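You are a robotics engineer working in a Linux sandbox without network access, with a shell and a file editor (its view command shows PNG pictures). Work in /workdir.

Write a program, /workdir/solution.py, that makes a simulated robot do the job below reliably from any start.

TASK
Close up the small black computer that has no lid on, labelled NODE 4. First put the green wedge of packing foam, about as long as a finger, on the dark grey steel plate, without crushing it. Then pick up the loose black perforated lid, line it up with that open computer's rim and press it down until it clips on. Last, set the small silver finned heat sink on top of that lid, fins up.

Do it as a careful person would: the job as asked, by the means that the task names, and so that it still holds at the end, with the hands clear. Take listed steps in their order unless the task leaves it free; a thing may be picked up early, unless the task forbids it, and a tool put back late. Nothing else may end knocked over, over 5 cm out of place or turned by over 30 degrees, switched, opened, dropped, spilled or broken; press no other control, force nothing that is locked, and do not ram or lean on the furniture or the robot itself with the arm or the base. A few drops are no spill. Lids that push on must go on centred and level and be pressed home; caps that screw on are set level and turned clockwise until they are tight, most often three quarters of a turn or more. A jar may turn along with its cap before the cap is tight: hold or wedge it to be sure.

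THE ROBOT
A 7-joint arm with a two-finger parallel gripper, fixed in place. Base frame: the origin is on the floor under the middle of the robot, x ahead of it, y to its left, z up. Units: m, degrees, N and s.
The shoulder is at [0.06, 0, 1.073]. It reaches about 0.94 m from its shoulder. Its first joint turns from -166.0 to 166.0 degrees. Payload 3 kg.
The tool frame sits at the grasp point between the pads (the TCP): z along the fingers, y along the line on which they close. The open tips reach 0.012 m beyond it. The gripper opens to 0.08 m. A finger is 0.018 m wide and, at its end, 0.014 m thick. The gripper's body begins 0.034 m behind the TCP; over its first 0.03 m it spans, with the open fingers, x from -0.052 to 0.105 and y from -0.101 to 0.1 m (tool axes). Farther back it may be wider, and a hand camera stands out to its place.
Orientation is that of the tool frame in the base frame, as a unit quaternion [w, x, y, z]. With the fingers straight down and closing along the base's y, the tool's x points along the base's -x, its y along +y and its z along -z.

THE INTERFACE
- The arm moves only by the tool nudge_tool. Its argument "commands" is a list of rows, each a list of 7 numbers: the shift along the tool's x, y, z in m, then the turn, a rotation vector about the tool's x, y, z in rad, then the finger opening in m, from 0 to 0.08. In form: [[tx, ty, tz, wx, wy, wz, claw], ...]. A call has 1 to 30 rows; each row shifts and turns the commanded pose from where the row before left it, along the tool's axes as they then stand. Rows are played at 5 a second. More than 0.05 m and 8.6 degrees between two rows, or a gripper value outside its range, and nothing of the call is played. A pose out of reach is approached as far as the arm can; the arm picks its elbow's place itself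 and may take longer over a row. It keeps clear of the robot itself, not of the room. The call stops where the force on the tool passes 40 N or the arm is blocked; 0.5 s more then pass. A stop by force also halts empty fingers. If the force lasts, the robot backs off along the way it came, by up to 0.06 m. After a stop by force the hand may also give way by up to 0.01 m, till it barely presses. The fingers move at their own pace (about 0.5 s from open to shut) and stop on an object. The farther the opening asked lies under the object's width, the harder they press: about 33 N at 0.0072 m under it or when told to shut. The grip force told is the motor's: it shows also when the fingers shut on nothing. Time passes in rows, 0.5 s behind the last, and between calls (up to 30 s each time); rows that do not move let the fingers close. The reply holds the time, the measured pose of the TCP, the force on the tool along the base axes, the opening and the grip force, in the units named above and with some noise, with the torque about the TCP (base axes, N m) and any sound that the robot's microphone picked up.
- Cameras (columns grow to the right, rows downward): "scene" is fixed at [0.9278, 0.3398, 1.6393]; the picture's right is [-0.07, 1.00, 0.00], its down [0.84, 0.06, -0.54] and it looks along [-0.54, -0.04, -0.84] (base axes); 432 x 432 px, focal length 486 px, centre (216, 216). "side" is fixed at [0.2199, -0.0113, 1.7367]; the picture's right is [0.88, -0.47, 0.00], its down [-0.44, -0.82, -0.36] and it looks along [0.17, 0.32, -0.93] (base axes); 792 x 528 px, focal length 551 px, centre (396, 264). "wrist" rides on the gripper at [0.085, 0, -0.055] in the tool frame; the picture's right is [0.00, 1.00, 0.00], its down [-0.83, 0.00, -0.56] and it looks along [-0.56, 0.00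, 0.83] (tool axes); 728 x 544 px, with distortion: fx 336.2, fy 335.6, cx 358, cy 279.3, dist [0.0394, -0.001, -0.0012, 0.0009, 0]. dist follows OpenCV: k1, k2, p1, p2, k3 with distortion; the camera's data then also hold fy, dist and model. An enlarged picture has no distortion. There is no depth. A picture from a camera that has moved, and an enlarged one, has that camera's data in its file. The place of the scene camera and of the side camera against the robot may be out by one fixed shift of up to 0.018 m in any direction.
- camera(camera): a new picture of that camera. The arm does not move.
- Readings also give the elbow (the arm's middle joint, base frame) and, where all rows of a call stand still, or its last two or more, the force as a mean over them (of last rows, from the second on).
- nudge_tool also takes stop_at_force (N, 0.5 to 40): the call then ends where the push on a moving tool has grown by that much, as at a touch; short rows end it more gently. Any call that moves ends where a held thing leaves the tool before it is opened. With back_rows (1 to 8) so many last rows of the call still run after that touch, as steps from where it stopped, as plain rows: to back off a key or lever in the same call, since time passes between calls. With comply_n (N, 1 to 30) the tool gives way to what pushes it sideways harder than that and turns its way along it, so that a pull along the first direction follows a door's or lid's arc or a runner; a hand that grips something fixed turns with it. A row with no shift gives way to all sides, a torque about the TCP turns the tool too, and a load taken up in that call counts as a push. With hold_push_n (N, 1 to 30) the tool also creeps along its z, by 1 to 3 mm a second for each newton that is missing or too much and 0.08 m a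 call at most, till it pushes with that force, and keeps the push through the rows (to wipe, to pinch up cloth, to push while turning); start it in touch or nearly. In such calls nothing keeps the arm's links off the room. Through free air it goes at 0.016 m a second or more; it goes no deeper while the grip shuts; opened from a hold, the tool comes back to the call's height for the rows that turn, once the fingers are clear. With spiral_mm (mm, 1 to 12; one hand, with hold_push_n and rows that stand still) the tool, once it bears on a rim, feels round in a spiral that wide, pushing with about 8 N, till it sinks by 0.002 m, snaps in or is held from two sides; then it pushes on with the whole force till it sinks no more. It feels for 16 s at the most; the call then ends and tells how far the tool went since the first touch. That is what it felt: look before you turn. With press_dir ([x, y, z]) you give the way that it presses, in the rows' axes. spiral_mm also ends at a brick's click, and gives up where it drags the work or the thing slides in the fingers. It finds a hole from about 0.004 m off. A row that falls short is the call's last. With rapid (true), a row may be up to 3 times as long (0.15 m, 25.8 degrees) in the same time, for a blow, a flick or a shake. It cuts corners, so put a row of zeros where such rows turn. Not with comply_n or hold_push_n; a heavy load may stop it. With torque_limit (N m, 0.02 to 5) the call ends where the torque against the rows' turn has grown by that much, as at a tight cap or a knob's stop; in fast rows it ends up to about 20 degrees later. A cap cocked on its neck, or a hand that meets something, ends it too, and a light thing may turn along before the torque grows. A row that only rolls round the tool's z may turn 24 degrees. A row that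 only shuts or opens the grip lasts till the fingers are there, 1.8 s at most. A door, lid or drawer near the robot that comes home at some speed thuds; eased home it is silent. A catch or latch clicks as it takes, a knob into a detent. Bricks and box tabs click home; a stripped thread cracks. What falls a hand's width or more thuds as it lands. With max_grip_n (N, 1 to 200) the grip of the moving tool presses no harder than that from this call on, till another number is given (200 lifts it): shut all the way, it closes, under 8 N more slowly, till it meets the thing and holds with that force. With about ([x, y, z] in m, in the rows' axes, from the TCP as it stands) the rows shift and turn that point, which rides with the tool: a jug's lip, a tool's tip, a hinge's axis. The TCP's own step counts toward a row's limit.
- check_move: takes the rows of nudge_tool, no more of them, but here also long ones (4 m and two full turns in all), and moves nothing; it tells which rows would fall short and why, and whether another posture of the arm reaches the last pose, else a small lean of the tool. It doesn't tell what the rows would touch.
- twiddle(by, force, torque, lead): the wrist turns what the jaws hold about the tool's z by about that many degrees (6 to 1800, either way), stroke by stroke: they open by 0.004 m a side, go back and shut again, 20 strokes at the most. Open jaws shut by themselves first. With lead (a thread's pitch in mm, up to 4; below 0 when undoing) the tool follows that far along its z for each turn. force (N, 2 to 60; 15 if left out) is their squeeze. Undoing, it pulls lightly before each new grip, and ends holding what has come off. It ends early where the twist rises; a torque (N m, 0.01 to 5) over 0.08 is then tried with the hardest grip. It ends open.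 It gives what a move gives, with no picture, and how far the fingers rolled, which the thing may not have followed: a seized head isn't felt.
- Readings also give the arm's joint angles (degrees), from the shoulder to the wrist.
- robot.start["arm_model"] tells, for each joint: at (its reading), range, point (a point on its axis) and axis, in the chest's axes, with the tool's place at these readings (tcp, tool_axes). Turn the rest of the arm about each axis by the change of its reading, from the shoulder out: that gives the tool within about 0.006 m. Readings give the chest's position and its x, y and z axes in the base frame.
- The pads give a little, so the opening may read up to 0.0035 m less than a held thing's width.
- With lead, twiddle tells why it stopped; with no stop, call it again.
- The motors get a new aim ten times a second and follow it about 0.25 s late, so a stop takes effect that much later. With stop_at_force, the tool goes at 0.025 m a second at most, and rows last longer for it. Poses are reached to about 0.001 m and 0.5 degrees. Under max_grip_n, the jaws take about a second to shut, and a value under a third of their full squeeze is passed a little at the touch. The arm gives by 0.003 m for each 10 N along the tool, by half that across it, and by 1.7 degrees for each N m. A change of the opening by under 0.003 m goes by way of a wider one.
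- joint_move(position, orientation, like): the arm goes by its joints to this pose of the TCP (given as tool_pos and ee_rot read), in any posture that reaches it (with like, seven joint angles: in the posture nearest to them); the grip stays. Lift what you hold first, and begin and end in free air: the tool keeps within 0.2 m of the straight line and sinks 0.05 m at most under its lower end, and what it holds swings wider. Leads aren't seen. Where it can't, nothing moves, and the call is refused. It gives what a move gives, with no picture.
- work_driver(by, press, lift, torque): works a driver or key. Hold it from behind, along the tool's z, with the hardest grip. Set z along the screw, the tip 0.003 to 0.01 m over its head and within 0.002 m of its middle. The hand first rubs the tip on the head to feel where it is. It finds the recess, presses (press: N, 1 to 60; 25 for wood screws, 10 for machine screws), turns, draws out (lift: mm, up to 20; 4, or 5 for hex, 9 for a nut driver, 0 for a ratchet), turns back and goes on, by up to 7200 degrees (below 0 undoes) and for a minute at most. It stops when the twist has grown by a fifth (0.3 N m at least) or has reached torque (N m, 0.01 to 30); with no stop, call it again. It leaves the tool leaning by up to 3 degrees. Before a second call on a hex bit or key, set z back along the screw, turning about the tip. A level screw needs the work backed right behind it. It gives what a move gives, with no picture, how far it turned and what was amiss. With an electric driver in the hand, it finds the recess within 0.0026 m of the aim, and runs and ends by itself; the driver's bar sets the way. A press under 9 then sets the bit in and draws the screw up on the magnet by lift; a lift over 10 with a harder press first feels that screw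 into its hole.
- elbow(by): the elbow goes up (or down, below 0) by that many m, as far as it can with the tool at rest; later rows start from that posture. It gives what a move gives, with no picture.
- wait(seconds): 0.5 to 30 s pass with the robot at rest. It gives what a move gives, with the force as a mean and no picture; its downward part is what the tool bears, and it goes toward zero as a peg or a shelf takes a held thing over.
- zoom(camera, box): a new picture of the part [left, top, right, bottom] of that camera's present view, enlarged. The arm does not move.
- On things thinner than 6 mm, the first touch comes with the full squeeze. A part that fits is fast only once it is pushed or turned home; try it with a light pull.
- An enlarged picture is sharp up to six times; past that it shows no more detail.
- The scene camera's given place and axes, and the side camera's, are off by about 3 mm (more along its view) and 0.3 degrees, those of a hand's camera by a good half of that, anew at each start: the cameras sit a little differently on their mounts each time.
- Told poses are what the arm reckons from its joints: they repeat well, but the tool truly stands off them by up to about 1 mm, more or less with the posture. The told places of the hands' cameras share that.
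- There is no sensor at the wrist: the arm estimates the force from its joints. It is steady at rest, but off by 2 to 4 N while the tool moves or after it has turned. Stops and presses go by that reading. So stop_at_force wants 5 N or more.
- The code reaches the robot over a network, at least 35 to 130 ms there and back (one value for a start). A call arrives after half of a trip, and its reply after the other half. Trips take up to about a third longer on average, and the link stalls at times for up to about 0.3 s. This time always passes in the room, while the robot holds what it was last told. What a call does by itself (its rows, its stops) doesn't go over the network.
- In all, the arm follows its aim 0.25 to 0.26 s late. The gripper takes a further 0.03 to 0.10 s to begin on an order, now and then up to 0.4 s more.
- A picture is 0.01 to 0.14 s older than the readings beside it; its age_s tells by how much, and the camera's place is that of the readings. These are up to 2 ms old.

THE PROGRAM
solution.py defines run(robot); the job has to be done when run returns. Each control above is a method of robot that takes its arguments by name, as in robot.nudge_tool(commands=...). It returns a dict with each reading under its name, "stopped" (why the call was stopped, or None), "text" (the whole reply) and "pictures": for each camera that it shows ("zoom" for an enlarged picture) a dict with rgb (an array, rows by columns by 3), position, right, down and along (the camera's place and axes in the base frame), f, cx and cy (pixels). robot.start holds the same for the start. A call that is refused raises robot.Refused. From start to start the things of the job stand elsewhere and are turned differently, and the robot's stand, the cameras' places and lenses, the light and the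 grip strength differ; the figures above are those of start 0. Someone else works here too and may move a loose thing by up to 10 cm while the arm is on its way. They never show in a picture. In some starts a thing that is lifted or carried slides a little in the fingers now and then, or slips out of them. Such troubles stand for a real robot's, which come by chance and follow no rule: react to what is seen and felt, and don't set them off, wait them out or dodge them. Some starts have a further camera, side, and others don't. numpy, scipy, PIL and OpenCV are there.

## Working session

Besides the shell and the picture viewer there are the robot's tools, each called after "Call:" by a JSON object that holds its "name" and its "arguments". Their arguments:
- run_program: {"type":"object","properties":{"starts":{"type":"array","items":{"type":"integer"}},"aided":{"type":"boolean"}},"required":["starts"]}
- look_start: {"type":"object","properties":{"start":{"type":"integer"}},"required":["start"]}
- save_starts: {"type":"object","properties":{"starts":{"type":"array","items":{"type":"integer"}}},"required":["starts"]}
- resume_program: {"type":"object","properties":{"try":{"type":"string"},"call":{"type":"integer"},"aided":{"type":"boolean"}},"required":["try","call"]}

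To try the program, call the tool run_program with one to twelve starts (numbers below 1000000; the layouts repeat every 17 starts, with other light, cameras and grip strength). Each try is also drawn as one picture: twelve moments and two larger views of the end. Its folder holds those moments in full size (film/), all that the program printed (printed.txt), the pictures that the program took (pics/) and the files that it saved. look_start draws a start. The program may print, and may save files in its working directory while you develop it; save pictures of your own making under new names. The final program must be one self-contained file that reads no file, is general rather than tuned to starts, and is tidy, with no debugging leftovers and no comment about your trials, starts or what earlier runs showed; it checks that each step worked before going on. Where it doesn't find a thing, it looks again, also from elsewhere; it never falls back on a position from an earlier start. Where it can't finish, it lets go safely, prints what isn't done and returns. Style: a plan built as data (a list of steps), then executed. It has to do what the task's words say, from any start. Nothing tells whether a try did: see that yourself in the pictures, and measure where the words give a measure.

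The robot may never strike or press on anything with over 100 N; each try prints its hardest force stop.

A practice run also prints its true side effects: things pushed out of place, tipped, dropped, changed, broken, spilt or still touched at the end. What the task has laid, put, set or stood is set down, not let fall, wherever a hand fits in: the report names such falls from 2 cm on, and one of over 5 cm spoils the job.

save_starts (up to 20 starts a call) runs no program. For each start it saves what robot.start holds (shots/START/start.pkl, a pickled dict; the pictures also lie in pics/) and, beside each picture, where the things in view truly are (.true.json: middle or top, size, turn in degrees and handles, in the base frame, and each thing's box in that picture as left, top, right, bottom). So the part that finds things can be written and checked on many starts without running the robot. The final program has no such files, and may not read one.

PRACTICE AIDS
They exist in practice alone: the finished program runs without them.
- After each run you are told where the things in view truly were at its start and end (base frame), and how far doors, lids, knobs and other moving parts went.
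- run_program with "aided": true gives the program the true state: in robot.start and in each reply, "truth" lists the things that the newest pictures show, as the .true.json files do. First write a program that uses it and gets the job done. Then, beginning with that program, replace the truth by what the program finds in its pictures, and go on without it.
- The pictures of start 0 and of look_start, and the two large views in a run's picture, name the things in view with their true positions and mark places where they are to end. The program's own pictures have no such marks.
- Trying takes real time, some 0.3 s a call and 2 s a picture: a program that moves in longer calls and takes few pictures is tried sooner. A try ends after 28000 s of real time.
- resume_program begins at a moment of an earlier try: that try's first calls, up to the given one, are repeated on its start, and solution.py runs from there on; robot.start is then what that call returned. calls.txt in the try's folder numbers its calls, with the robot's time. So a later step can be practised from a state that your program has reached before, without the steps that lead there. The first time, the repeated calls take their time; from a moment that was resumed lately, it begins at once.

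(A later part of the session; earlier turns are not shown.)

```bash
cd /workdir && sed -n 1,520p src/b_act.py
```

```text
# ---------------------------------------------------------------------------------- the arm

class Setback(Exception):
    """Something did not go as meant; the step has to start over."""
    cost = 1


class Missing(Setback):
    """A search from all sides has failed; it is not worth repeating often."""
    cost = 7

    def __init__(self, thing):
        super().__init__(f"the {thing.name} is nowhere to be seen")


UNUSABLE_PICTURE = (ValueError, IndexError, cv2.error)     # what a fit to a useless picture may raise

FINGERTIP = 0.012                  # how far the tips reach beyond the TCP
FINGER = (0.018, 0.014)            # a fingertip's width and thickness
PALM = 0.034                       # how far the gripper's body lies behind the TCP
PALM_OUTLINE = np.array([(x, y, -PALM) for x in (-0.03, 0.03) for y in (-0.1, -0.05, 0.05, 0.1)]
                        + [(0.105, y, -PALM) for y in (-0.025, 0.025)])
WIDE_OPEN = 0.08
FULL_SQUEEZE = 200                 # as a limit on the grip, this means none
WRIST_BEHIND, WRIST_INWARD = 0.207, 0.088      # where the wrist joint lies from the TCP
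WRIST_SPAN = (0.235, 0.714)        # how near to the shoulder and how far from it the wrist can be
TWIST_RANGE = (-110.0, 200.0)      # the hand's yaw against the direction from the shoulder
# Edges of a finger's dark pad in the tool frame (mm, y counted from the pad's face): two ends and
# the direction to the brighter side. They show where the wrist camera really sits.
PAD_EDGES = np.array([[(8.03, 1.17, 9.75), (7.58, 7.3, 10.29), (1, 0, 1)],
                      [(8.97, 9.42, 5.06), (9.21, 9.37, -6.99), (0, 1, 0)],
                      [(5.7, 8.06, -6.28), (-6.59, 7.97, -6.39), (0, 1, 0)],
                      [(-8.76, 2.22, -5.72), (-8.43, 8.29, -6.07), (-1, 0, -1)],
                      [(-8.81, 0.21, -7.77), (-8.43, -0.03, -0.85), (0, -1, 0)]]) / 1000


def fingers_down(yaw):
    """Tool axes with the fingers straight down and the wrist camera looking toward yaw."""
    return turn(yaw * UP) @ np.diag([-1.0, 1.0, -1.0])


def raised(pose, height):
    return Pose(pose.p + height * UP, pose.R)


class Arm:
    """Moves, grips and pictures in terms of poses."""

    def __init__(self, robot):
        self.robot = robot
        start = robot.start
        self.shoulder = (np.array(start["chest position"])
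                         + np.array(start["arm_model"]["point"][0]) @ np.array(start["chest axes"]))
        self.opening = WIDE_OPEN
        self.holding = self.held_width = self.pose = None
        self.snapped = False       # a clip was heard to snap in, and not to pop out since
        self._note(start)
        wrist = start["pictures"].get("wrist") or robot.camera(camera="wrist")["pictures"]["wrist"]
        self.tool_from_lens = View(wrist).pose.inverse().carry(self.pose)
        self.lens_shift, self.cast = np.zeros(3), 0.0

    def _note(self, reply):
        w, x, y, z = reply["ee_rot"]
        self.came_from = self.pose
        self.pose = Pose(np.array(reply["tool_pos"]), Rotation.from_quat([x, y, z, w]).as_matrix())
        self.width, self.joints = reply["width"], reply["joint angles"]
        heard = str(reply.get("heard"))
        self.snapped = "snap" in heard or (self.snapped and "pop" not in heard)
        stopped = reply.get("stopped")
        if self.holding and ("left the tool" in (stopped or "") or not self.feels_load()):
            raise Setback(f"the fingers lost their hold on the {self.holding.name}")
        return stopped

    def feels_load(self):
        """The fingers stay told to shut, so they close as soon as the load is gone."""
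        return self.width > 0.5 * self.held_width

    # ---- looking

    def look(self):
        """A view from the wrist, with the fingers blanked out."""
        view = self.bare_look().balance(self.cast)
        for side in (1, -1):
            view.hide(self.pose.place([
                (flank * x, side * (self.width / 2 + y), z) for flank in (1, -1)
                for x, y, z in ((0.0105, -0.001, 0.0135), (0.0105, 0.015, 0.0135),
                                (0.012, -0.001, -0.036), (0.012, 0.03, -0.036))]))
        return view

    def bare_look(self):
        view = View(self.robot.camera(camera="wrist")["pictures"]["wrist"])
        self.pose = view.pose.carry(self.tool_from_lens)
        view.eye = view.eye + self.pose.R @ self.lens_shift
        return view

    def find_lens(self, views):
        """Correct the wrist camera's place, in these views too, by where it sees the finger pads."""
        edges = np.concatenate([(PAD_EDGES + np.outer((1, 1, 0), (0, self.width / 2, 0))) * (1, side, 1)
                                for side in (1, -1)])
        points = np.linspace(edges[:, 0], edges[:, 1], 8, axis=1).reshape(-1, 3)
        bright = unit(np.repeat(edges[:, 2], 8, axis=0))

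        def fit_from(guess):
            def model(view, offsets):
                tool = view.pose.carry(self.tool_from_lens)
                return tool.place(points - guess - offsets), bright @ tool.R.T, True
            offsets, share = fit_edges(views, model, (0.003,) * 3, (16, 10, 6, 3))
            return share, guess + offsets

        share, shift = best(map(fit_from, 0.004 * np.r_[np.zeros((1, 3)), np.eye(3), -np.eye(3)]))
        if share < 0.5:
            raise Setback("the wrist camera does not make out the finger pads")
        self.lens_shift = self.lens_shift + shift
        for view in views:
            view.eye = view.eye + view.pose.carry(self.tool_from_lens).R @ shift

    # ---- poses

    def bearing(self, point):
        return heading(point - self.shoulder)

    def around(self, bearing, radius, z):
        return at_height(self.shoulder + radius * turn(bearing * UP)[:, 0], z)

    def twist(self, pose):
        low = np.mean(TWIST_RANGE) - 180
        return (pose.yaw + 180 - self.bearing(pose.p) - low) % 360 + low

    def can_reach(self, places):
        return (np.abs(apart(places, self.shoulder) - 0.55) < 0.35) & (places[..., 0] > -0.15)

    def hand(self, point, yaw):
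        """The fingers-down pose at point. It leans no more than the reach demands, and rather so
        that both fingers stay equally high."""
        upright = fingers_down(yaw)
        leans = grid(np.zeros(3), 20, 1.0).reshape(-1, 3)
        wrists = point + turn(leans @ upright.T) @ (WRIST_BEHIND * UP)
        spans = np.hypot(apart(wrists, self.shoulder) - WRIST_INWARD, wrists[:, 2] - self.shoulder[2])
        beyond = np.abs(spans - np.clip(spans, *WRIST_SPAN))
        return Pose(point, upright @ turn(leans[np.lexsort((leans ** 2 @ (4, 1, 0), beyond))[0]]))

    def strain(self, pose):
        """0 for a pose in the middle of the last joint's range, over 1 beyond its ends."""
        return abs(self.twist(pose) - np.mean(TWIST_RANGE)) / (np.ptp(TWIST_RANGE) / 2)

    # ---- moving

    def play(self, steps, **options):
        """Play steps (shift and turn in the tool's axes); returns why they stopped, if they did."""
        rows = [[*map(float, step), float(self.opening)] for step in steps]
        for first in range(0, len(rows), 30):
            stopped = self._note(self.robot.nudge_tool(commands=rows[first:first + 30], **options))
            if stopped:
                return stopped
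        return None

    def follow(self, points, axes, pace, **options):
        """Go through closely spaced poses in rows no longer than pace."""
        turns = Rotation.from_matrix(axes[:-1].transpose(0, 2, 1) @ axes[1:]).magnitude()
        lengths = np.linalg.norm(np.diff(points, axis=0), axis=1)
        effort = np.r_[0, np.cumsum(np.maximum(lengths / pace, np.degrees(turns) / 7) + 1e-9)]
        marks = np.linspace(0, effort[-1], int(np.ceil(effort[-1])) + 1)
        poses = [Pose(np.array([np.interp(mark, effort, column) for column in points.T]), R)
                 for mark, R in zip(marks, Slerp(effort, Rotation.from_matrix(axes))(marks).as_matrix())]
        steps = [a.inverse().carry(b) for a, b in zip(poses, poses[1:])]
        rows = [(*step.p, *Rotation.from_matrix(step.R).as_rotvec()) for step in steps]
        return self.play(rows + [np.zeros(6)], **options)

    def line(self, goal, pace=0.02, **options):
        return self.follow(np.array([self.pose.p, goal.p]), np.array([self.pose.R, goal.R]), pace, **options)

    def go(self, goal, tolerance=0.002, pace=0.02):
        """Go straight to a pose in free air and make sure that the hand is there."""
        for _ in range(3):
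            if self.line(goal, pace):
                raise Setback("the hand met something on its way")
            if apart(self.pose.p, goal.p) < tolerance and abs(self.pose.p[2] - goal.p[2]) < 0.002:
                return
        if np.linalg.norm(self.pose.p - goal.p) > tolerance + 0.004:
            raise Setback("the hand does not get where it has to")

    def feel_down(self, goal):
        """Go down to goal, the last part slowly; True if the hand touched something on the way."""
        near = raised(goal, 0.012)
        if self.pose.p[2] > near.p[2] + 0.004 and self.line(near, 0.003, stop_at_force=6):
            return True
        return bool(self.line(goal, 0.001, stop_at_force=6))

    def swing(self, goal, floor):
        """Go round the base to goal, never lower than floor(places) between the two ends."""
        ends = [(self.bearing(pose.p), apart(pose.p, self.shoulder), pose.p[2], self.twist(pose),
                 *np.degrees(Rotation.from_matrix(pose.R @ fingers_down(pose.yaw + 180).T).as_rotvec()))
                for pose in (self.pose, goal)]
        path = np.linspace(*ends, 60)
        points = np.array([self.around(*row[:3]) for row in path])
        points[:, 2] = np.maximum(points[:, 2], floor(points))
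        axes = np.array([turn(row[4:]) @ fingers_down(row[0] + row[3]) for row in path])
        if self.follow(np.r_[[self.pose.p], points, [goal.p]], np.r_[axes[:1], axes, axes[-1:]], 0.03):
            raise Setback("the hand met something on its way")
        if np.linalg.norm(self.pose.p - goal.p) > 0.003:
            self.go(goal)

    def unwind(self, z):
        """Work close to the base swings the elbow aside; bring it back over the hand."""
        bearing = self.bearing(self.pose.p)
        if abs(self.joints[0] - bearing) < 35:
            return
        self.line(Pose(at_height(self.pose.p, z), self.pose.R), 0.04)
        point = self.around(bearing, max(0.42, apart(self.pose.p, self.shoulder)), z)
        x, y, z, w = Rotation.from_matrix(self.pose.R).as_quat().tolist()
        like = [float(bearing), 20, 0, 110, 0, 50, -float(self.twist(self.pose))]
        self._note(self.robot.joint_move(position=point.tolist(), orientation=[w, x, y, z], like=like))

    def push(self, force, rows=6, **options):
        """Stand still and push along the fingers with that force."""
        self.play([np.zeros(6)] * rows, hold_push_n=force, **options)

    def press(self, force):
        """Push on what the hand touches and ease off again; returns how far that has gone down."""
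        touched = self.pose.p[2]
        self.push(force)
        self.push(2)
        return touched - self.pose.p[2]

    def grip(self, force=FULL_SQUEEZE):
        """Shut the fingers with no more than that force and let them come to rest."""
        self.opening = 0.0
        self.play([np.zeros(6)], max_grip_n=force)
        self.play([np.zeros(6)] * 3)

    def still_holds(self):
        """Whether the load is felt in most of a few readings at rest."""
        thing, self.holding, felt = self.holding, None, 0
        for _ in range(3):
            self.play([np.zeros(6)])
            felt += self.feels_load()
        self.holding = thing if felt > 1 else None
        return felt > 1

    def release(self, opening):
        self.holding, self.opening = None, min(opening, WIDE_OPEN)
        self.play([np.zeros(6)] * 2)


# ---------------------------------------------------------------------------------- the job

LID_DEPTH = 0.0045                 # what the clipped lid adds to the computer's height
LID_PERCH = 0.0033                 # how high a loose lid's middle lies over the rim
FOAM_OPENING, FOAM_SQUEEZE = 0.042, 3
SINK_OPENING = 0.046
CLIP_FORCE = 24
OVER_BENCH, OVER_MAT = 0.033, 0.022    # room left under the hand and its load on the way
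# How far a thing may be off, along and about its own axes, when its outline is fitted.
LOOSE = (0.005, 0.005, 0.005, 5, 5, 3)
LEVEL = (0.005, 0.005, 0.005, 0.01, 0.01, 3)
STANDING = (0.004, 0.004, 0.0003, 0.01, 0.01, 1)
PINCHED = (0.005, 0.0003, 0.003, 0.5, 8, 0.5)


class Job:
    """What is known of the bench in this run, and the actions of the plan."""

    def __init__(self, robot):
        self.robot, self.arm = robot, Arm(robot)
        self.cameras = [name for name in ("scene", "side") if name in robot.start["pictures"]]
        self.middle = None         # of the work, where the scene camera points
        self.bench = None          # height of its top
        self.mat = None
        self.case = None           # the open computer, its x axis pointing away from its free end
        self.last_seen = {}        # poses by the things' names
        self.in_hand = None        # pose of the held thing in the tool frame
        self.lid_misses = 0
        self.wedge_clearance = 0.004   # of the fingertips over the rim; less once the wedge has sunk in

    # ---- heights and room

    @property
    def rim(self):
        return self.case.p[2] + CASE.shape.height / 2

    @property
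    def mat_top(self):
        return self.case.p[2] - CASE.shape.height / 2

    def over_case(self, places, margin=0.0):
        return CASE.shape.covers(self.case.inverse().place(places), margin)

    def ground(self, places, margin=0.002):
        """The height of the bench, the mat or the open computer's rim under these places, with
        the mat and the computer taken to be larger by the margin."""
        return np.where(self.over_case(places, margin), self.rim,
                        np.where(self.mat.gap(places) < margin, self.mat_top, self.bench))

    def fingertips(self, hand, opening):
        """The corners of both fingertips."""
        return hand.place([(x * FINGER[0] / 2, side * (opening / 2 + y), FINGERTIP)
                           for x in (1, -1) for side in (1, -1) for y in (0, FINGER[1])])

    def with_tips_at(self, z, hand, opening):
        """The hand raised or lowered so that its lowest fingertip is at that height."""
        return raised(hand, z - self.fingertips(hand, opening)[:, 2].min())

    def crowding(self, hand, opening):
        """How many points of the hand would be in the mat or in what stands on it."""
        tips, palm = self.fingertips(hand, opening), hand.place(PALM_OUTLINE)
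        return ((tips[:, 2] < self.ground(tips) - 0.006).sum()
                + ((self.mat.gap(palm) < -0.015) & (palm[:, 2] < self.rim + 2 * LID_DEPTH)).sum())

    def best_hand(self, point, yaws, opening):
        """Of the hands at point with these yaws, the best for room, level fingers and little strain."""
        def cost(hand):
            strain = self.arm.strain(hand)
            return 100 * (strain > 1) + self.crowding(hand, opening) + 4 * abs(hand.R[2, 1]) + strain / 2
        return min((self.arm.hand(point, yaw) for yaw in yaws), key=cost)

    def front(self):
        """The direction from the computer, square to its length, to the robot's side."""
        return min((side * self.case.R[:, 1] for side in (1, -1)),
                   key=lambda way: apart(self.case.p + 0.15 * way, self.arm.shoulder))

    def porch(self):
        """A place on the open bench in front of the computer: between the two there is only mat."""
        places = self.case.p + np.outer(np.arange(0, 0.5, 0.005), self.front())
        return at_height(places[np.argmax(self.mat.gap(places) > 0.11)], self.bench)

    def cruise(self, places):
        """The lowest height at which the hand and its load pass safely over these places."""
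        if self.case is None:
            return self.bench + 0.13
        depth = FINGERTIP
        if self.arm.holding:
            depth = max(depth, self.in_hand.place(self.arm.holding.shape.vertices)[:, 2].max())
        return depth + np.interp(self.mat.gap(places), (0.06, 0.11), (self.rim + OVER_MAT, self.bench + OVER_BENCH))

    def travel(self, goal):
        if not self.arm.holding and apart(goal.p, self.arm.pose.p) > 0.12:
            self.arm.unwind(self.bench + 0.2)
        self.arm.swing(goal, self.cruise)

    def pass_porch(self, axes):
        """Loads go to and from the computer this way, and so never over the other devices."""
        porch = self.porch()
        self.travel(Pose(at_height(porch, self.cruise(porch)), axes))

    def back_off(self, height):
        self.arm.line(raised(self.arm.pose, height))

    # ---- finding things

    def levels(self):
        """The heights on which a loose thing may have come to lie."""
        return self.bench, self.mat_top, self.rim + LID_DEPTH / 2

    def may_lie(self, view, places, level):
        """Whether a thing seen at these places can be lying on that level."""
        behind_case = self.over_case(view.aim(self.rim + 0.005, places)) & (level < self.rim)
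        return ((self.ground(places, -0.015) < level + 0.005) & (self.ground(places, 0.015) > level - 0.005)
                & ~behind_case)

    def sightings(self, thing, camera):
        """Rough poses of a thing in a new picture of a camera, the likeliest first."""
        view = self.look() if camera == "wrist" else View(self.robot.camera(camera=camera)["pictures"][camera])
        enough = thing.enough
        if thing is SINK:
            found, enough = self.sink_sightings(view, camera), FAINT_FINS
        elif thing is CASE:
            found = spot(view, CASE, self.bench + 0.035, self.arm.can_reach, 0.0)
        else:
            found = spot(view, thing, self.bench + thing.shape.height / 2, self.on_bench, 0.0)
        return [(view, pose) for score, pose in found[:2] if score > enough]

    def on_bench(self, places):
        return self.arm.can_reach(places) & (self.mat.gap(places) > 0)

    def sink_sightings(self, view, camera):
        """Fins show only in enlarged pictures: go through the bench patch by patch, beginning
        where something small differs from its surroundings."""
        places = grid(UP * (self.bench + SINK.shape.height / 2), 1.0, 0.005)
        colours = np.where(self.on_bench(places)[..., None], view.colours(places), np.nan)
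        tone = coolness(colours) + np.abs(darkness(colours) - local_mean(darkness(colours), 20)) / 3
        odd = local_mean(tone, 5) - local_mean(tone, 20)
        found = []
        for place in peaks(places, odd / (local_mean(np.abs(odd), 30) + 0.005), 0.1, 24):
            patch = view
            if camera != "wrist":
                half = min(0.12 / view.grain(place), 100)
                middle = np.clip(view.pixels(place), half, np.array(view.rgb.shape[1::-1]) - half - 1)
                box = [int(edge) for edge in (*(middle - half), *(middle + half))]
                patch = View(self.robot.zoom(camera=camera, box=box)["pictures"]["zoom"])
            found.append(spot_sink(patch, place, 0.11))
            if found[-1][0] > SINK.enough + 0.1:
                break
        return sorted(found, key=lambda entry: -entry[0])

    def leads(self, thing):
        """Where to look for a thing: where it was last seen, then wherever a camera shows
        something like it, with the arm in one place after another."""
        if thing.name in self.last_seen:
            yield None, self.last_seen[thing.name]
        for camera in self.cameras:
            yield from self.sightings(thing, camera)
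        if thing in (WEDGE, LID, SINK):
            yield None, self.case
        bearing = self.arm.bearing(self.middle)
        for aside, radius in ((45, 0.45), (0, 0.4), (-45, 0.45), (-25, 0.68), (25, 0.68)):
            self.travel(self.arm.hand(self.arm.around(bearing + aside, radius, self.bench + 0.2), bearing + aside))
            for camera in self.cameras + ["wrist"]:
                yield from self.sightings(thing, camera)

    def find(self, thing, measure):
        """Bring the hand over a thing and return its pose as measure(view, guess) gives it."""
        tried = []
        for _, guess in self.leads(thing):
            if sum(apart(guess.p, place) < 0.04 for place in tried) > 1:
                continue
            tried.append(guess.p)
            rises = (0.02, 0.04) if self.arm.holding else (0.055, 0.07)
            for aside, rise in zip((0, 90), rises):
                point = at_height(guess.p, self.cruise(guess.p) + rise)
                self.travel(self.best_hand(point, guess.yaw + aside + np.array([0, 180]), WIDE_OPEN))
                pose = measure(self.look(), guess)
                if pose:
                    self.last_seen[thing.name] = pose
                    return pose
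        raise Missing(thing)

    def close_in(self, thing, measure, grasp):
        """Hover just over a thing once two looks agree on it, following it if it has been moved.
        Returns its pose and the hand that grasp(pose) gives for it."""
        self.arm.opening = WIDE_OPEN
        pose = self.find(thing, measure)
        for _ in range(6):
            hand = grasp(pose)
            top = max(pose.place(thing.shape.vertices)[:, 2].max(),
                      self.ground(self.fingertips(hand, WIDE_OPEN), 0.01).max(),
                      self.rim - PALM if self.mat.gap(pose.p) < 0.11 else self.bench)
            hover = self.with_tips_at(top + 0.018, hand, WIDE_OPEN)
            self.travel(hover)
            before, from_near = pose, measure(self.look(), pose)
            pose = self.last_seen[thing.name] = from_near or self.find(thing, measure)
            hand = grasp(pose)
            if apart(pose.p, before.p) < 0.008 and hand.R[:, 0] @ hover.R[:, 0] > 0.97:
                if not from_near:
                    self.travel(hover)
                self.arm.go(Pose(at_height(hand.p, hover.p[2]), hand.R))
                return pose, hand
        raise Setback(f"the {thing.name} does not stay where it was seen")

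    def measure_plate(self, view, guess):
        seed = Pose(at_height(guess.p, self.bench + PLATE.shape.height / 2), guess.R)
        score, pose = search([view], PLATE, [seed], 0.04, 0.0, yaw=12)
        return pose if score > PLATE.enough else None

    def measure_wedge(self, view, guess):
        """The foam is only a little greener than the mat, so the mat's green is taken out of the
        picture wherever it is the backdrop."""
        places = grid(at_height(guess.p, self.bench), 0.3, 0.01)
        mat = places[self.mat.gap(places) < 0.025]
        case = self.case.place(CASE.shape.vertices)
        backdrop = view.silhouette(np.r_[mat, mat + (self.mat_top - self.bench) * UP, case]) & ~view.silhouette(case)
        view.balance(0.8 * MAT_GREEN * backdrop)
        seeds = []
        for level in self.levels():
            places = grid(at_height(guess.p, level + 0.007), 0.15, 0.004)
            foam = local_mean(foam_colour(view.colours(places)), 6) > 0.6
            seeds += list(places[foam & self.may_lie(view, places, level)])
        if not seeds:
            return None
        score, pose = best(search([view], WEDGE, [Pose(seed, turn((roll, 0, 0))) for seed in seeds],
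                                  0.005, 0.004, tilt=8, count=400) for roll in (0, 90, 180, 270))
        return pose if score > WEDGE.enough else None

    def measure_lid(self, view, guess):
        def nearby(places):
            return (apart(places, guess.p) < 0.15) & (self.mat.gap(places) > 0)
        seeds = [pose for _, pose in spot(view, LID, self.bench + 0.005, nearby, 0.01, 2)]
        if not seeds:
            return None
        score, pose = search([view], LID, seeds, 0.008, 0.012, yaw=12, tilt=14, count=500)
        share, pose = refine([view], LID.shape, pose, LOOSE, (14, 8, 4, 3))
        return pose if min(score, share) > LID.enough else None

    def measure_fallen_lid(self, views):
        """A lid that lies on the computer or just before it. Black on black, it shows only where
        it juts out, or else by hiding the green board."""
        is_open = any(self.looks_open(view) for view in views)
        squared = Pose(at_height(self.case.p, self.rim + LID_PERCH), self.case.R)
        blacks = [np.nanmedian(darkness(view.colours(grid(squared.p, 0.03, 0.002)))) for view in views]
        for view in views:
            view.hide(self.case.place(CASE.shape.vertices))
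        on_rim = cover_overhang(views, blacks, squared)
        juts_out = apart(on_rim.p, squared.p) > 0.015
        if not (juts_out or is_open):
            return on_rim
        _, leaning = best(search(views, LID, [self.leaning_lid(distance, slope)], 0.01, 0.002, 15, 6, 200)
                          for distance in (0.045, 0.07, 0.095) for slope in (0, 30))
        fits = [(0, None)]
        for seed, doubt, credit in [(leaning, LOOSE, 0.0)] + ([(on_rim, STANDING, 0.1)] if juts_out else []):
            share, pose = refine(views, LID.shape, seed, doubt, (14, 8, 4, 3))
            score = np.mean([likeness(view, LID, pose.p[None], pose.R[None], 0.002) for view in views])
            fits.append((min(score, share) + credit, pose))
        score, pose = best(fits)
        return pose if score > 0.52 else None

    def leaning_lid(self, distance, slope):
        """The lid that far in front of the computer, sloping down to whatever is under its front edge."""
        way = self.front()
        axes, middle = turn(slope * np.cross(UP, way)), self.case.p + distance * way
        to_edge = axes @ way * LID.shape.width / 2 * (slope > 0)
        return Pose(at_height(middle, self.ground(middle + to_edge) + 0.002 - to_edge[2]), axes @ self.case.R)

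    def looks_open(self, view):
        return search([view], CASE, [self.case], 0.002, 0.0, yaw=1, count=60)[0] > CASE.enough

    def measure_sink(self, view, guess):
        levels = self.levels() if self.mat.gap(guess.p) < 0.1 else [self.bench]
        score, pose = best(spot_sink(view, at_height(guess.p, level + SINK.shape.height / 2), 0.13)
                           for level in levels)
```

```bash
cd /workdir && sed -n 520,941p src/b_act.py
```

```text
                           for level in levels)
        return pose if score > SINK.enough else None

    # ---- holding things

    @property
    def load(self):
        return self.arm.pose.carry(self.in_hand)

    def look(self):
        """A view from the wrist, with the load blanked out."""
        view = self.arm.look()
        if self.arm.holding:
            vertices = self.arm.holding.shape.vertices
            view.hide(self.load.place(vertices + 0.001 * np.sign(vertices)))
        return view

    def take(self, thing, pose):
        """Note that the closed fingers hold the thing, which is at pose."""
        self.arm.holding, self.arm.held_width = thing, self.arm.width
        self.in_hand = self.arm.pose.inverse().carry(pose)

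    def lift(self):
        self.arm.line(raised(self.arm.pose, max(0.0, self.cruise(self.arm.pose.p) - self.arm.pose.p[2])), 0.01)

    def set_down(self, hand):
        """Lower the load until it touches or the hand is at that pose, let go and draw back."""
        thing, self.arm.holding = self.arm.holding, None
        self.arm.feel_down(hand)
        self.last_seen[thing.name] = self.load
        self.arm.release(self.arm.width + 0.022)
        self.back_off(0.065)

    # ---- getting one's bearings

    def measure_bench(self):
        """Its height follows from two wrist pictures taken a little apart."""
        arm, scene = self.arm, View(self.robot.start["pictures"]["scene"])
        heights = arm.shoulder[2] - np.arange(0.15, 0.45, 0.004)
        self.middle = scene.aim(np.median(heights))
        bearing, z = arm.bearing(self.middle), max(arm.pose.p[2], arm.shoulder[2] - 0.07)
        radius = np.clip(apart(self.middle, arm.shoulder), 0.45, 0.6)
        views = []
        for aside in (-9, 9):
            arm.swing(arm.hand(arm.around(bearing + aside, radius, z), bearing), lambda _: z)
            views.append(arm.bare_look())
        arm.find_lens(views)
        z, agreement = surface_height(views, arm.around(bearing, radius + 0.03, 0), heights)
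        if agreement < 0.3:
            raise Setback("the bench top cannot be made out")
        self.bench = z

    def measure_case(self):
        for wide, guess in self.leads(CASE):
            point = at_height(guess.p, self.bench + 0.15)
            self.travel(min((self.arm.hand(point, guess.yaw + half) for half in (0, 180)), key=self.arm.strain))
            view = self.arm.look()
            score, case = search([view], CASE, [guess], 0.02, 0.012, count=500)
            if score < CASE.enough:
                continue
            self.arm.cast += green_cast(view, case)
            beyond = grid(np.array([CASE.shape.length / 2 + 0.03, 0, -CASE.shape.height / 2]), 0.012, 0.004)
            ahead, behind = ((greenness(view.colours(case.place(beyond * (end, 1, 1)))) > 0.02).sum()
                             for end in (1, -1))
            if ahead > behind:
                case = Pose(case.p, turn(180 * UP) @ case.R)
            views = []
            for height in (0.11, 0.075):
                self.arm.swing(self.arm.hand(case.p + height * UP, case.yaw), lambda _: self.bench)
                views.append(self.arm.look())
            _, case = search(views, CASE, [case], 0.004, 0.004, yaw=3)
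            share, case = refine(views, CASE.shape, case, LEVEL)
            if share > 0.4:
                self.case, self.mat = case, self.mat or Mat(wide, guess, case.p)
                return
        raise Missing(CASE)

    # ---- the foam wedge

    def spot_plate(self):
        """Know roughly where it is, so as not to search for it with the wedge in hand."""
        for _, guess in self.leads(PLATE):
            self.last_seen[PLATE.name] = guess
            return
        raise Missing(PLATE)

    def wedge_grasp(self, wedge):
        """Over the wedge's thick part. The pads hold foam best with their middles either level
        with its top or well below that."""
        hand = self.best_hand(wedge.p + 0.008 * UP, wedge.yaw + np.array([0, 180]), FOAM_OPENING)
        tips = self.fingertips(hand, FOAM_OPENING)
        clearance = self.wedge_clearance if self.over_case(wedge.p) else -0.002
        return raised(hand, (self.ground(tips) + clearance - tips[:, 2]).max())

    def pick_wedge(self):
        arm = self.arm
        self.last_seen.setdefault(WEDGE.name, self.case)
        wedge, hand = self.close_in(WEDGE, self.measure_wedge, self.wedge_grasp)
        arm.release(FOAM_OPENING)
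        if arm.feel_down(hand):
            self.back_off(0.002 if self.over_case(wedge.p) else 0.001)
        arm.grip(FOAM_SQUEEZE)
        if not 0.008 < arm.width < 0.032:
            self.wedge_clearance = max(self.wedge_clearance - 0.0025, -0.008)
            raise Setback("the fingers missed the foam wedge")
        self.wedge_clearance = min(self.wedge_clearance, 0.0015)
        self.take(WEDGE, wedge)
        self.lift()

    def lay_wedge(self):
        arm = self.arm
        if self.mat.gap(arm.pose.p) < 0:
            self.pass_porch(arm.pose.R)
        plate = self.find(PLATE, self.measure_plate)
        hand = arm.hand(plate.p + FINGERTIP * UP, arm.pose.yaw + 180)
        if hand.tilt > 2:
            hand = self.best_hand(hand.p, arm.bearing(plate.p) + np.array([0, 180]), FOAM_OPENING)
        overhang = max(self.in_hand.p[2] + WEDGE.shape.height / 2 - FINGERTIP - 0.004, 0.002)
        hand = self.with_tips_at(self.bench + PLATE.shape.height + overhang, hand, FOAM_OPENING)
        self.travel(raised(hand, 0.014))
        self.set_down(hand)

    def check_wedge(self):
        """It must lie wholly on the plate. If a fall has turned it over, it is rolled back."""
        self.arm.release(WIDE_OPEN)
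        for _ in range(8):
            view = self.look()
            wedge = self.measure_wedge(view, self.last_seen[WEDGE.name])
            plate = self.measure_plate(view, self.last_seen[PLATE.name])
            if not (wedge and plate):
                raise Setback("the foam wedge is not to be seen on the plate")
            if not PLATE.shape.covers(plate.inverse().place(wedge.place(WEDGE.shape.vertices))).all():
                raise Setback("the foam wedge is not wholly on the plate")
            wedge = self.wedge_at_rest([view], wedge)
            if wedge.R[2, 2] < 0.5:
                self.travel(self.best_hand(self.arm.pose.p, wedge.yaw + np.array([90, -90]), WIDE_OPEN))
                wedge = self.wedge_at_rest([view, self.look()], wedge)
            self.last_seen[WEDGE.name] = wedge
            if wedge.R[2, 2] > 0.5:
                return
            self.roll_wedge(wedge, plate)
        print("The foam wedge is on the plate, but may not be the same way up as it was.")

    def wedge_at_rest(self, views, wedge):
        """The wedge on the plate, lying on that one of its four faces which suits the views best."""
        top = self.bench + PLATE.shape.height
        heights = (WEDGE.shape.height, WEDGE.shape.width) * 2
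        seeds = [Pose(at_height(wedge.p, top + height / 2), turn((90 * quarters, 0, 0)))
                 for quarters, height in enumerate(heights)]
        return best(search(views, WEDGE, [seed], 0.008, 0.001, count=400) for seed in seeds)[1]

    def roll_wedge(self, wedge, plate):
        """Roll it a quarter turn about its length, by one fingertip pressed lightly on its top."""
        way = np.cross(UP, wedge.R[:, 0])
        if way @ (-wedge.R[:, 2] if wedge.tilt > 45 else plate.p - wedge.p) < 0:
            way = -way
        corners = wedge.place(WEDGE.shape.vertices)
        width, height = np.ptp(corners @ way), np.ptp(corners[:, 2])
        hinge = wedge.place((-0.006, 0, 0)) + (width * way - height * UP) / 2
        spoke = (height - 0.0035) * UP - 0.36 * height * way
        tips = hinge + turn(np.outer(np.linspace(0, 75, 16), np.cross(UP, way))) @ spoke
        points = np.r_[tips, [tips[-1] + 0.015 * way]] - WIDE_OPEN / 2 * way + FINGERTIP * UP
        hand = self.best_hand(points[0], wedge.yaw + np.array([0, 180]), WIDE_OPEN)
        self.travel(raised(hand, 0.012))
        self.arm.go(raised(hand, 0.008), 0.001)
        self.arm.line(hand, 0.002, stop_at_force=12)
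        self.arm.follow(points, np.array([hand.R] * len(points)), 0.002, stop_at_force=12)
        self.back_off(0.055)

    # ---- the lid

    def lid_grasp(self, lid):
        point = lid.p + (FINGERTIP - LID.shape.height / 2) * UP
        return self.best_hand(point, lid.yaw + np.array([0, 180]), WIDE_OPEN)

    def look_for_fallen_lid(self):
        """Its pose if it was lost near the computer and lies there, from two sides."""
        if LID.name not in self.last_seen or apart(self.last_seen[LID.name].p, self.case.p) > 0.2:
            return None
        self.arm.opening, views = WIDE_OPEN, []
        for way in (-self.front(), self.case.R[:, 0]):
            self.travel(self.arm.hand(self.case.p + 0.03 * self.front() + 0.1 * UP, heading(way)))
            views.append(self.look())
        return self.measure_fallen_lid(views)

    def pick_lid(self):
        arm = self.arm
        lid = self.look_for_fallen_lid()
        if lid:
            hand = self.lid_grasp(lid)
            self.travel(Pose(at_height(hand.p, self.rim + 0.04), hand.R))
        else:
            lid, hand = self.close_in(LID, self.measure_lid, self.lid_grasp)
        if self.over_case(lid.p, 0.003):
            if arm.feel_down(raised(hand, -0.001 * min(self.lid_misses, 2))):
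                raise Setback("the fingers do not come down beside the lid")
        elif lid.tilt > 4 or lid.p[2] > self.bench + 0.01 or self.crowding(hand, WIDE_OPEN):
            self.draw_lid_clear(lid)
            raise Setback("the lid lay where the fingers could not get round it")
        elif not arm.feel_down(raised(hand, -0.006)) or arm.pose.p[2] > hand.p[2] + 0.006:
            raise Setback("the fingers do not come down beside the lid")
        arm.grip()
        if arm.snapped:
            raise Setback("the lid snapped in as the fingers took it")
        if abs(arm.width - LID.shape.width) > 0.005:
            self.lid_misses += 1
            raise Setback("the fingers missed the lid")
        self.take(LID, arm.pose.carry(Pose((FINGERTIP - LID.shape.height / 2) * UP, fingers_down(0).T)))
        self.lift()
        self.check_lid_held()

    def draw_lid_clear(self, lid):
        """Draw the lid toward the open bench: if it leans, with the fingertips behind it, and if
        it lies flat, with the fingertips on top."""
        arm, way = self.arm, self.front()
        top = lid.place(LID.shape.vertices)[:, 2].max()
        behind = LID.shape.width / 2 * np.cos(np.radians(lid.tilt)) + 0.015 if lid.tilt > 12 else 0.0
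        if top < self.rim + 0.005:
            behind = min(behind, (lid.p - self.case.p) @ way - CASE.shape.width / 2 - 0.013)
        hand = arm.hand(at_height(lid.p - behind * way, arm.pose.p[2]), heading(-way))
        self.travel(hand)
        arm.release(0.02)
        floor = max(self.ground(self.fingertips(hand, 0.02)).max() + 0.0015, top - 0.012)
        on_top = arm.feel_down(Pose(at_height(hand.p, floor + FINGERTIP - (0 if behind > 0 else 0.004)), hand.R))
        if on_top and arm.pose.p[2] - FINGERTIP > self.rim - 0.003:
            raise Setback("the lid is not felt where it was seen")
        distance = 0.05 if behind > 0 else max(0.05, 0.115 - self.mat.gap(lid.p))
        goal = Pose(arm.pose.p + distance * way, hand.R)
        if on_top:
            arm.line(goal, distance / 28, hold_push_n=6)
            arm.push(2, 2)
        else:
            arm.line(goal, 0.004, stop_at_force=8)
        self.back_off(0.02)

    def check_lid_held(self):
        """Measure how the lid sits in the fingers now."""
        view = self.arm.look()
        view.hide(self.case.place(np.minimum(CASE.shape.vertices[:4] * (0.93, 0.93, 1), (0, 1, 1))))
        share, lid = 0, None
        for pitch in (0, 12, -12, 24, -24):
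            for slide in (0, 0.009, -0.009, 0.018, -0.018):
                if share < 0.85:
                    seed = self.in_hand.carry(Pose(np.array([slide, 0, 0]), turn((0, pitch, 0))))
                    fit = refine([view], LID.shape, self.arm.pose.carry(seed), PINCHED, (24, 12, 6, 3))
                    share, lid = best([(share, lid), fit])
        if share < 0.5:
            raise Setback("the lid cannot be made out in the fingers")
        self.take(LID, lid)

    def seat(self):
        """The hand that puts the held lid squarely on the rim."""
        lid = Pose(at_height(self.case.p, self.rim + LID.shape.height / 2), self.case.R)
        return lid.carry(self.in_hand.inverse())

    def seat_lid(self):
        """Line it up with the rim, press it in and let go."""
        arm = self.arm
        if not self.over_case(arm.pose.p):
            self.pass_porch(self.seat().R)
        self.travel(raised(self.seat(), 0.024))
        self.check_lid_held()
        share, case = refine([self.look()], CASE.shape, self.case, STANDING, (12, 6, 3))
        if share < 0.5:
            self.put_aside()
            self.measure_case()
            raise Setback("the open computer was not where it had been")
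        self.case = case
        arm.go(raised(self.seat(), 0.007), 0.0008)
        arm.holding = None
        arm.feel_down(raised(self.seat(), -0.005))
        if arm.press(CLIP_FORCE) < 0.0006 and not arm.snapped:
            arm.holding = LID
            raise Setback("the lid did not go into the rim")
        self.last_seen[LID.name] = self.load
        self.back_off(0.0008)
        arm.release(WIDE_OPEN)
        self.back_off(0.018)

    def press_lid_home(self):
        """A lid can stay short of its clips while the fingers hold it, so press on its top."""
        arm = self.arm
        hand = Pose(at_height(self.case.p, self.rim + LID_DEPTH + FINGERTIP), arm.pose.R)
        arm.release(LID.shape.width / 2)
        if arm.feel_down(raised(hand, -0.005)):
            arm.press(CLIP_FORCE)
        self.back_off(0.05)
        arm.release(WIDE_OPEN)
        if not arm.snapped:
            raise Setback("the lid did not snap in")

    def measure_closed_case(self, view):
        score, box = search([view], CLOSED, [raised(self.case, LID.shape.height / 2)], 0.03, 0.0, yaw=10)
        share, box = refine([view], CLOSED.shape, box, STANDING)
        if score < CLOSED.enough or share < 0.65:
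            raise Setback("the computer is not to be seen with its lid flush")
        self.case = Pose(at_height(box.p, self.case.p[2]), box.R)

    def check_lid(self):
        """The computer must now be a plain black box that shows nothing of its green board."""
        self.travel(self.arm.hand(self.case.p + 0.075 * UP, self.case.yaw))
        view = self.look()
        self.measure_closed_case(view)
        if self.looks_open(view):
            raise Setback("the computer is still open")

    # ---- the heat sink

    def sink_grasp(self, sink):
        """On the flat outer fins, unless the other way round gives more room or more level fingers."""
        tips = sink.p[2] - SINK.shape.height / 2 + 0.0025
        hands = [self.best_hand(at_height(sink.p, tips + FINGERTIP), sink.yaw + np.array(yaws), SINK_OPENING)
                 for yaws in ((0, 180), (90, 270))]
        hand = min(hands, key=lambda hand: self.crowding(hand, SINK_OPENING) + max(abs(hand.R[2, 1]), 0.08))
        return self.with_tips_at(tips, hand, SINK_OPENING)

    def pick_sink(self):
        arm = self.arm
        sink, hand = self.close_in(SINK, self.measure_sink, self.sink_grasp)
        arm.release(SINK_OPENING)
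        arm.feel_down(hand)
        if arm.pose.p[2] > hand.p[2] + 0.005:
            raise Setback("the fingers do not come down beside the heat sink")
        arm.grip()
        if abs(arm.width - SINK.shape.width) > 0.005:
            raise Setback("the fingers missed the heat sink")
        self.take(SINK, sink)
        self.lift()

    def perch(self):
        """The hand that stands the held heat sink on the middle of the lid."""
        point = at_height(self.case.p, self.rim + LID_DEPTH + SINK.shape.height / 2)
        hand = self.arm.hand(point, self.case.yaw)
        return Pose(hand.place(-self.in_hand.p), hand.R)

    def set_sink_down(self):
        if not self.over_case(self.arm.pose.p):
            self.pass_porch(self.perch().R)
        self.travel(raised(self.perch(), 0.019))
        self.measure_closed_case(self.look())
        self.arm.go(raised(self.perch(), 0.008))
        self.set_down(raised(self.perch(), -0.006))

    def check_sink(self):
        sink = self.measure_sink(self.look(), self.case)
        if not (sink and sink.p[2] > self.rim and self.over_case(sink.place(SINK.shape.vertices)).all()):
            raise Setback("the heat sink does not stand on the lid with its fins up")

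    # ---- setbacks and ending

    def recover(self):
        """Take stock after a setback: keep what is still held, and get the hand clear."""
        arm, thing = self.arm, self.arm.holding
        way_back = arm.came_from.p - arm.pose.p
        if thing and not arm.still_holds():
            overrun = unit(way_back) * min(np.linalg.norm(way_back), 0.08)
            self.last_seen[thing.name] = Pose(self.load.p + overrun, self.load.R)
        if not arm.holding or (thing is LID and arm.snapped):
            arm.release(arm.width + 0.015)
        if self.bench is not None:
            self.lift()

    def put_aside(self):
        """Set the load, if there is one, on the open bench."""
        if self.arm.holding:
            self.pass_porch(self.arm.pose.R)
            self.set_down(Pose(self.porch() + (FINGERTIP - 0.003) * UP, self.arm.pose.R))

    def withdraw(self):
        if self.case is not None:
            self.travel(Pose(self.porch() + 0.22 * UP, self.arm.pose.R))


# ---------------------------------------------------------------------------------- the plan

# fetch takes the step's thing into the hand; it is left out of a new try while the thing is held.
# patience is how much the step's setbacks may cost before the job is given up.
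# achieved tells whether the step's aim was reached in spite of a setback.
Step = namedtuple("Step", "what fetch actions patience achieved", defaults=[lambda job: False])

PLAN = [
    Step("measure the bench", None, [Job.measure_bench], 3),
    Step("find the open computer", None, [Job.measure_case], 8),
    Step("find the steel plate", None, [Job.spot_plate], 8),
    Step("put the foam wedge on the steel plate", Job.pick_wedge, [Job.lay_wedge, Job.check_wedge], 20),
    Step("clip the lid onto the open computer", Job.pick_lid, [Job.seat_lid, Job.press_lid_home], 20,
         achieved=lambda job: job.arm.snapped),
    Step("see that the lid is on", None, [Job.check_lid], 3),
    Step("set the heat sink on the lid, fins up", Job.pick_sink, [Job.set_sink_down, Job.check_sink], 20),
    Step("take the hand away", None, [Job.withdraw], 2),
]
GIVE_UP = Step("let go and take the hand away", None, [Job.put_aside, Job.withdraw], 3)


def carry_out(job, step):
    """Run a step, over again after each setback; True once it went through."""
    spent = 0
    while spent < step.patience:
        try:
            if spent or step is GIVE_UP:
                job.recover()
                if step.achieved(job):
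                    return True
            if step.fetch and not job.arm.holding:
                step.fetch(job)
            for action in step.actions:
                action(job)
            return True
        except (Setback, job.robot.Refused, *UNUSABLE_PICTURE) as setback:
            print(f"Setback while trying to {step.what}: {setback}")
            spent += getattr(setback, "cost", 1)
    return False


def run(robot):
    job = Job(robot)
    for number, step in enumerate(PLAN):
        if not carry_out(job, step):
            carry_out(job, GIVE_UP)
            print("Not done: " + "; ".join(left.what for left in PLAN[number:]) + ".")
            return
    print("Done: the wedge is on the plate, the lid is clipped on and the heat sink stands on it.")
```

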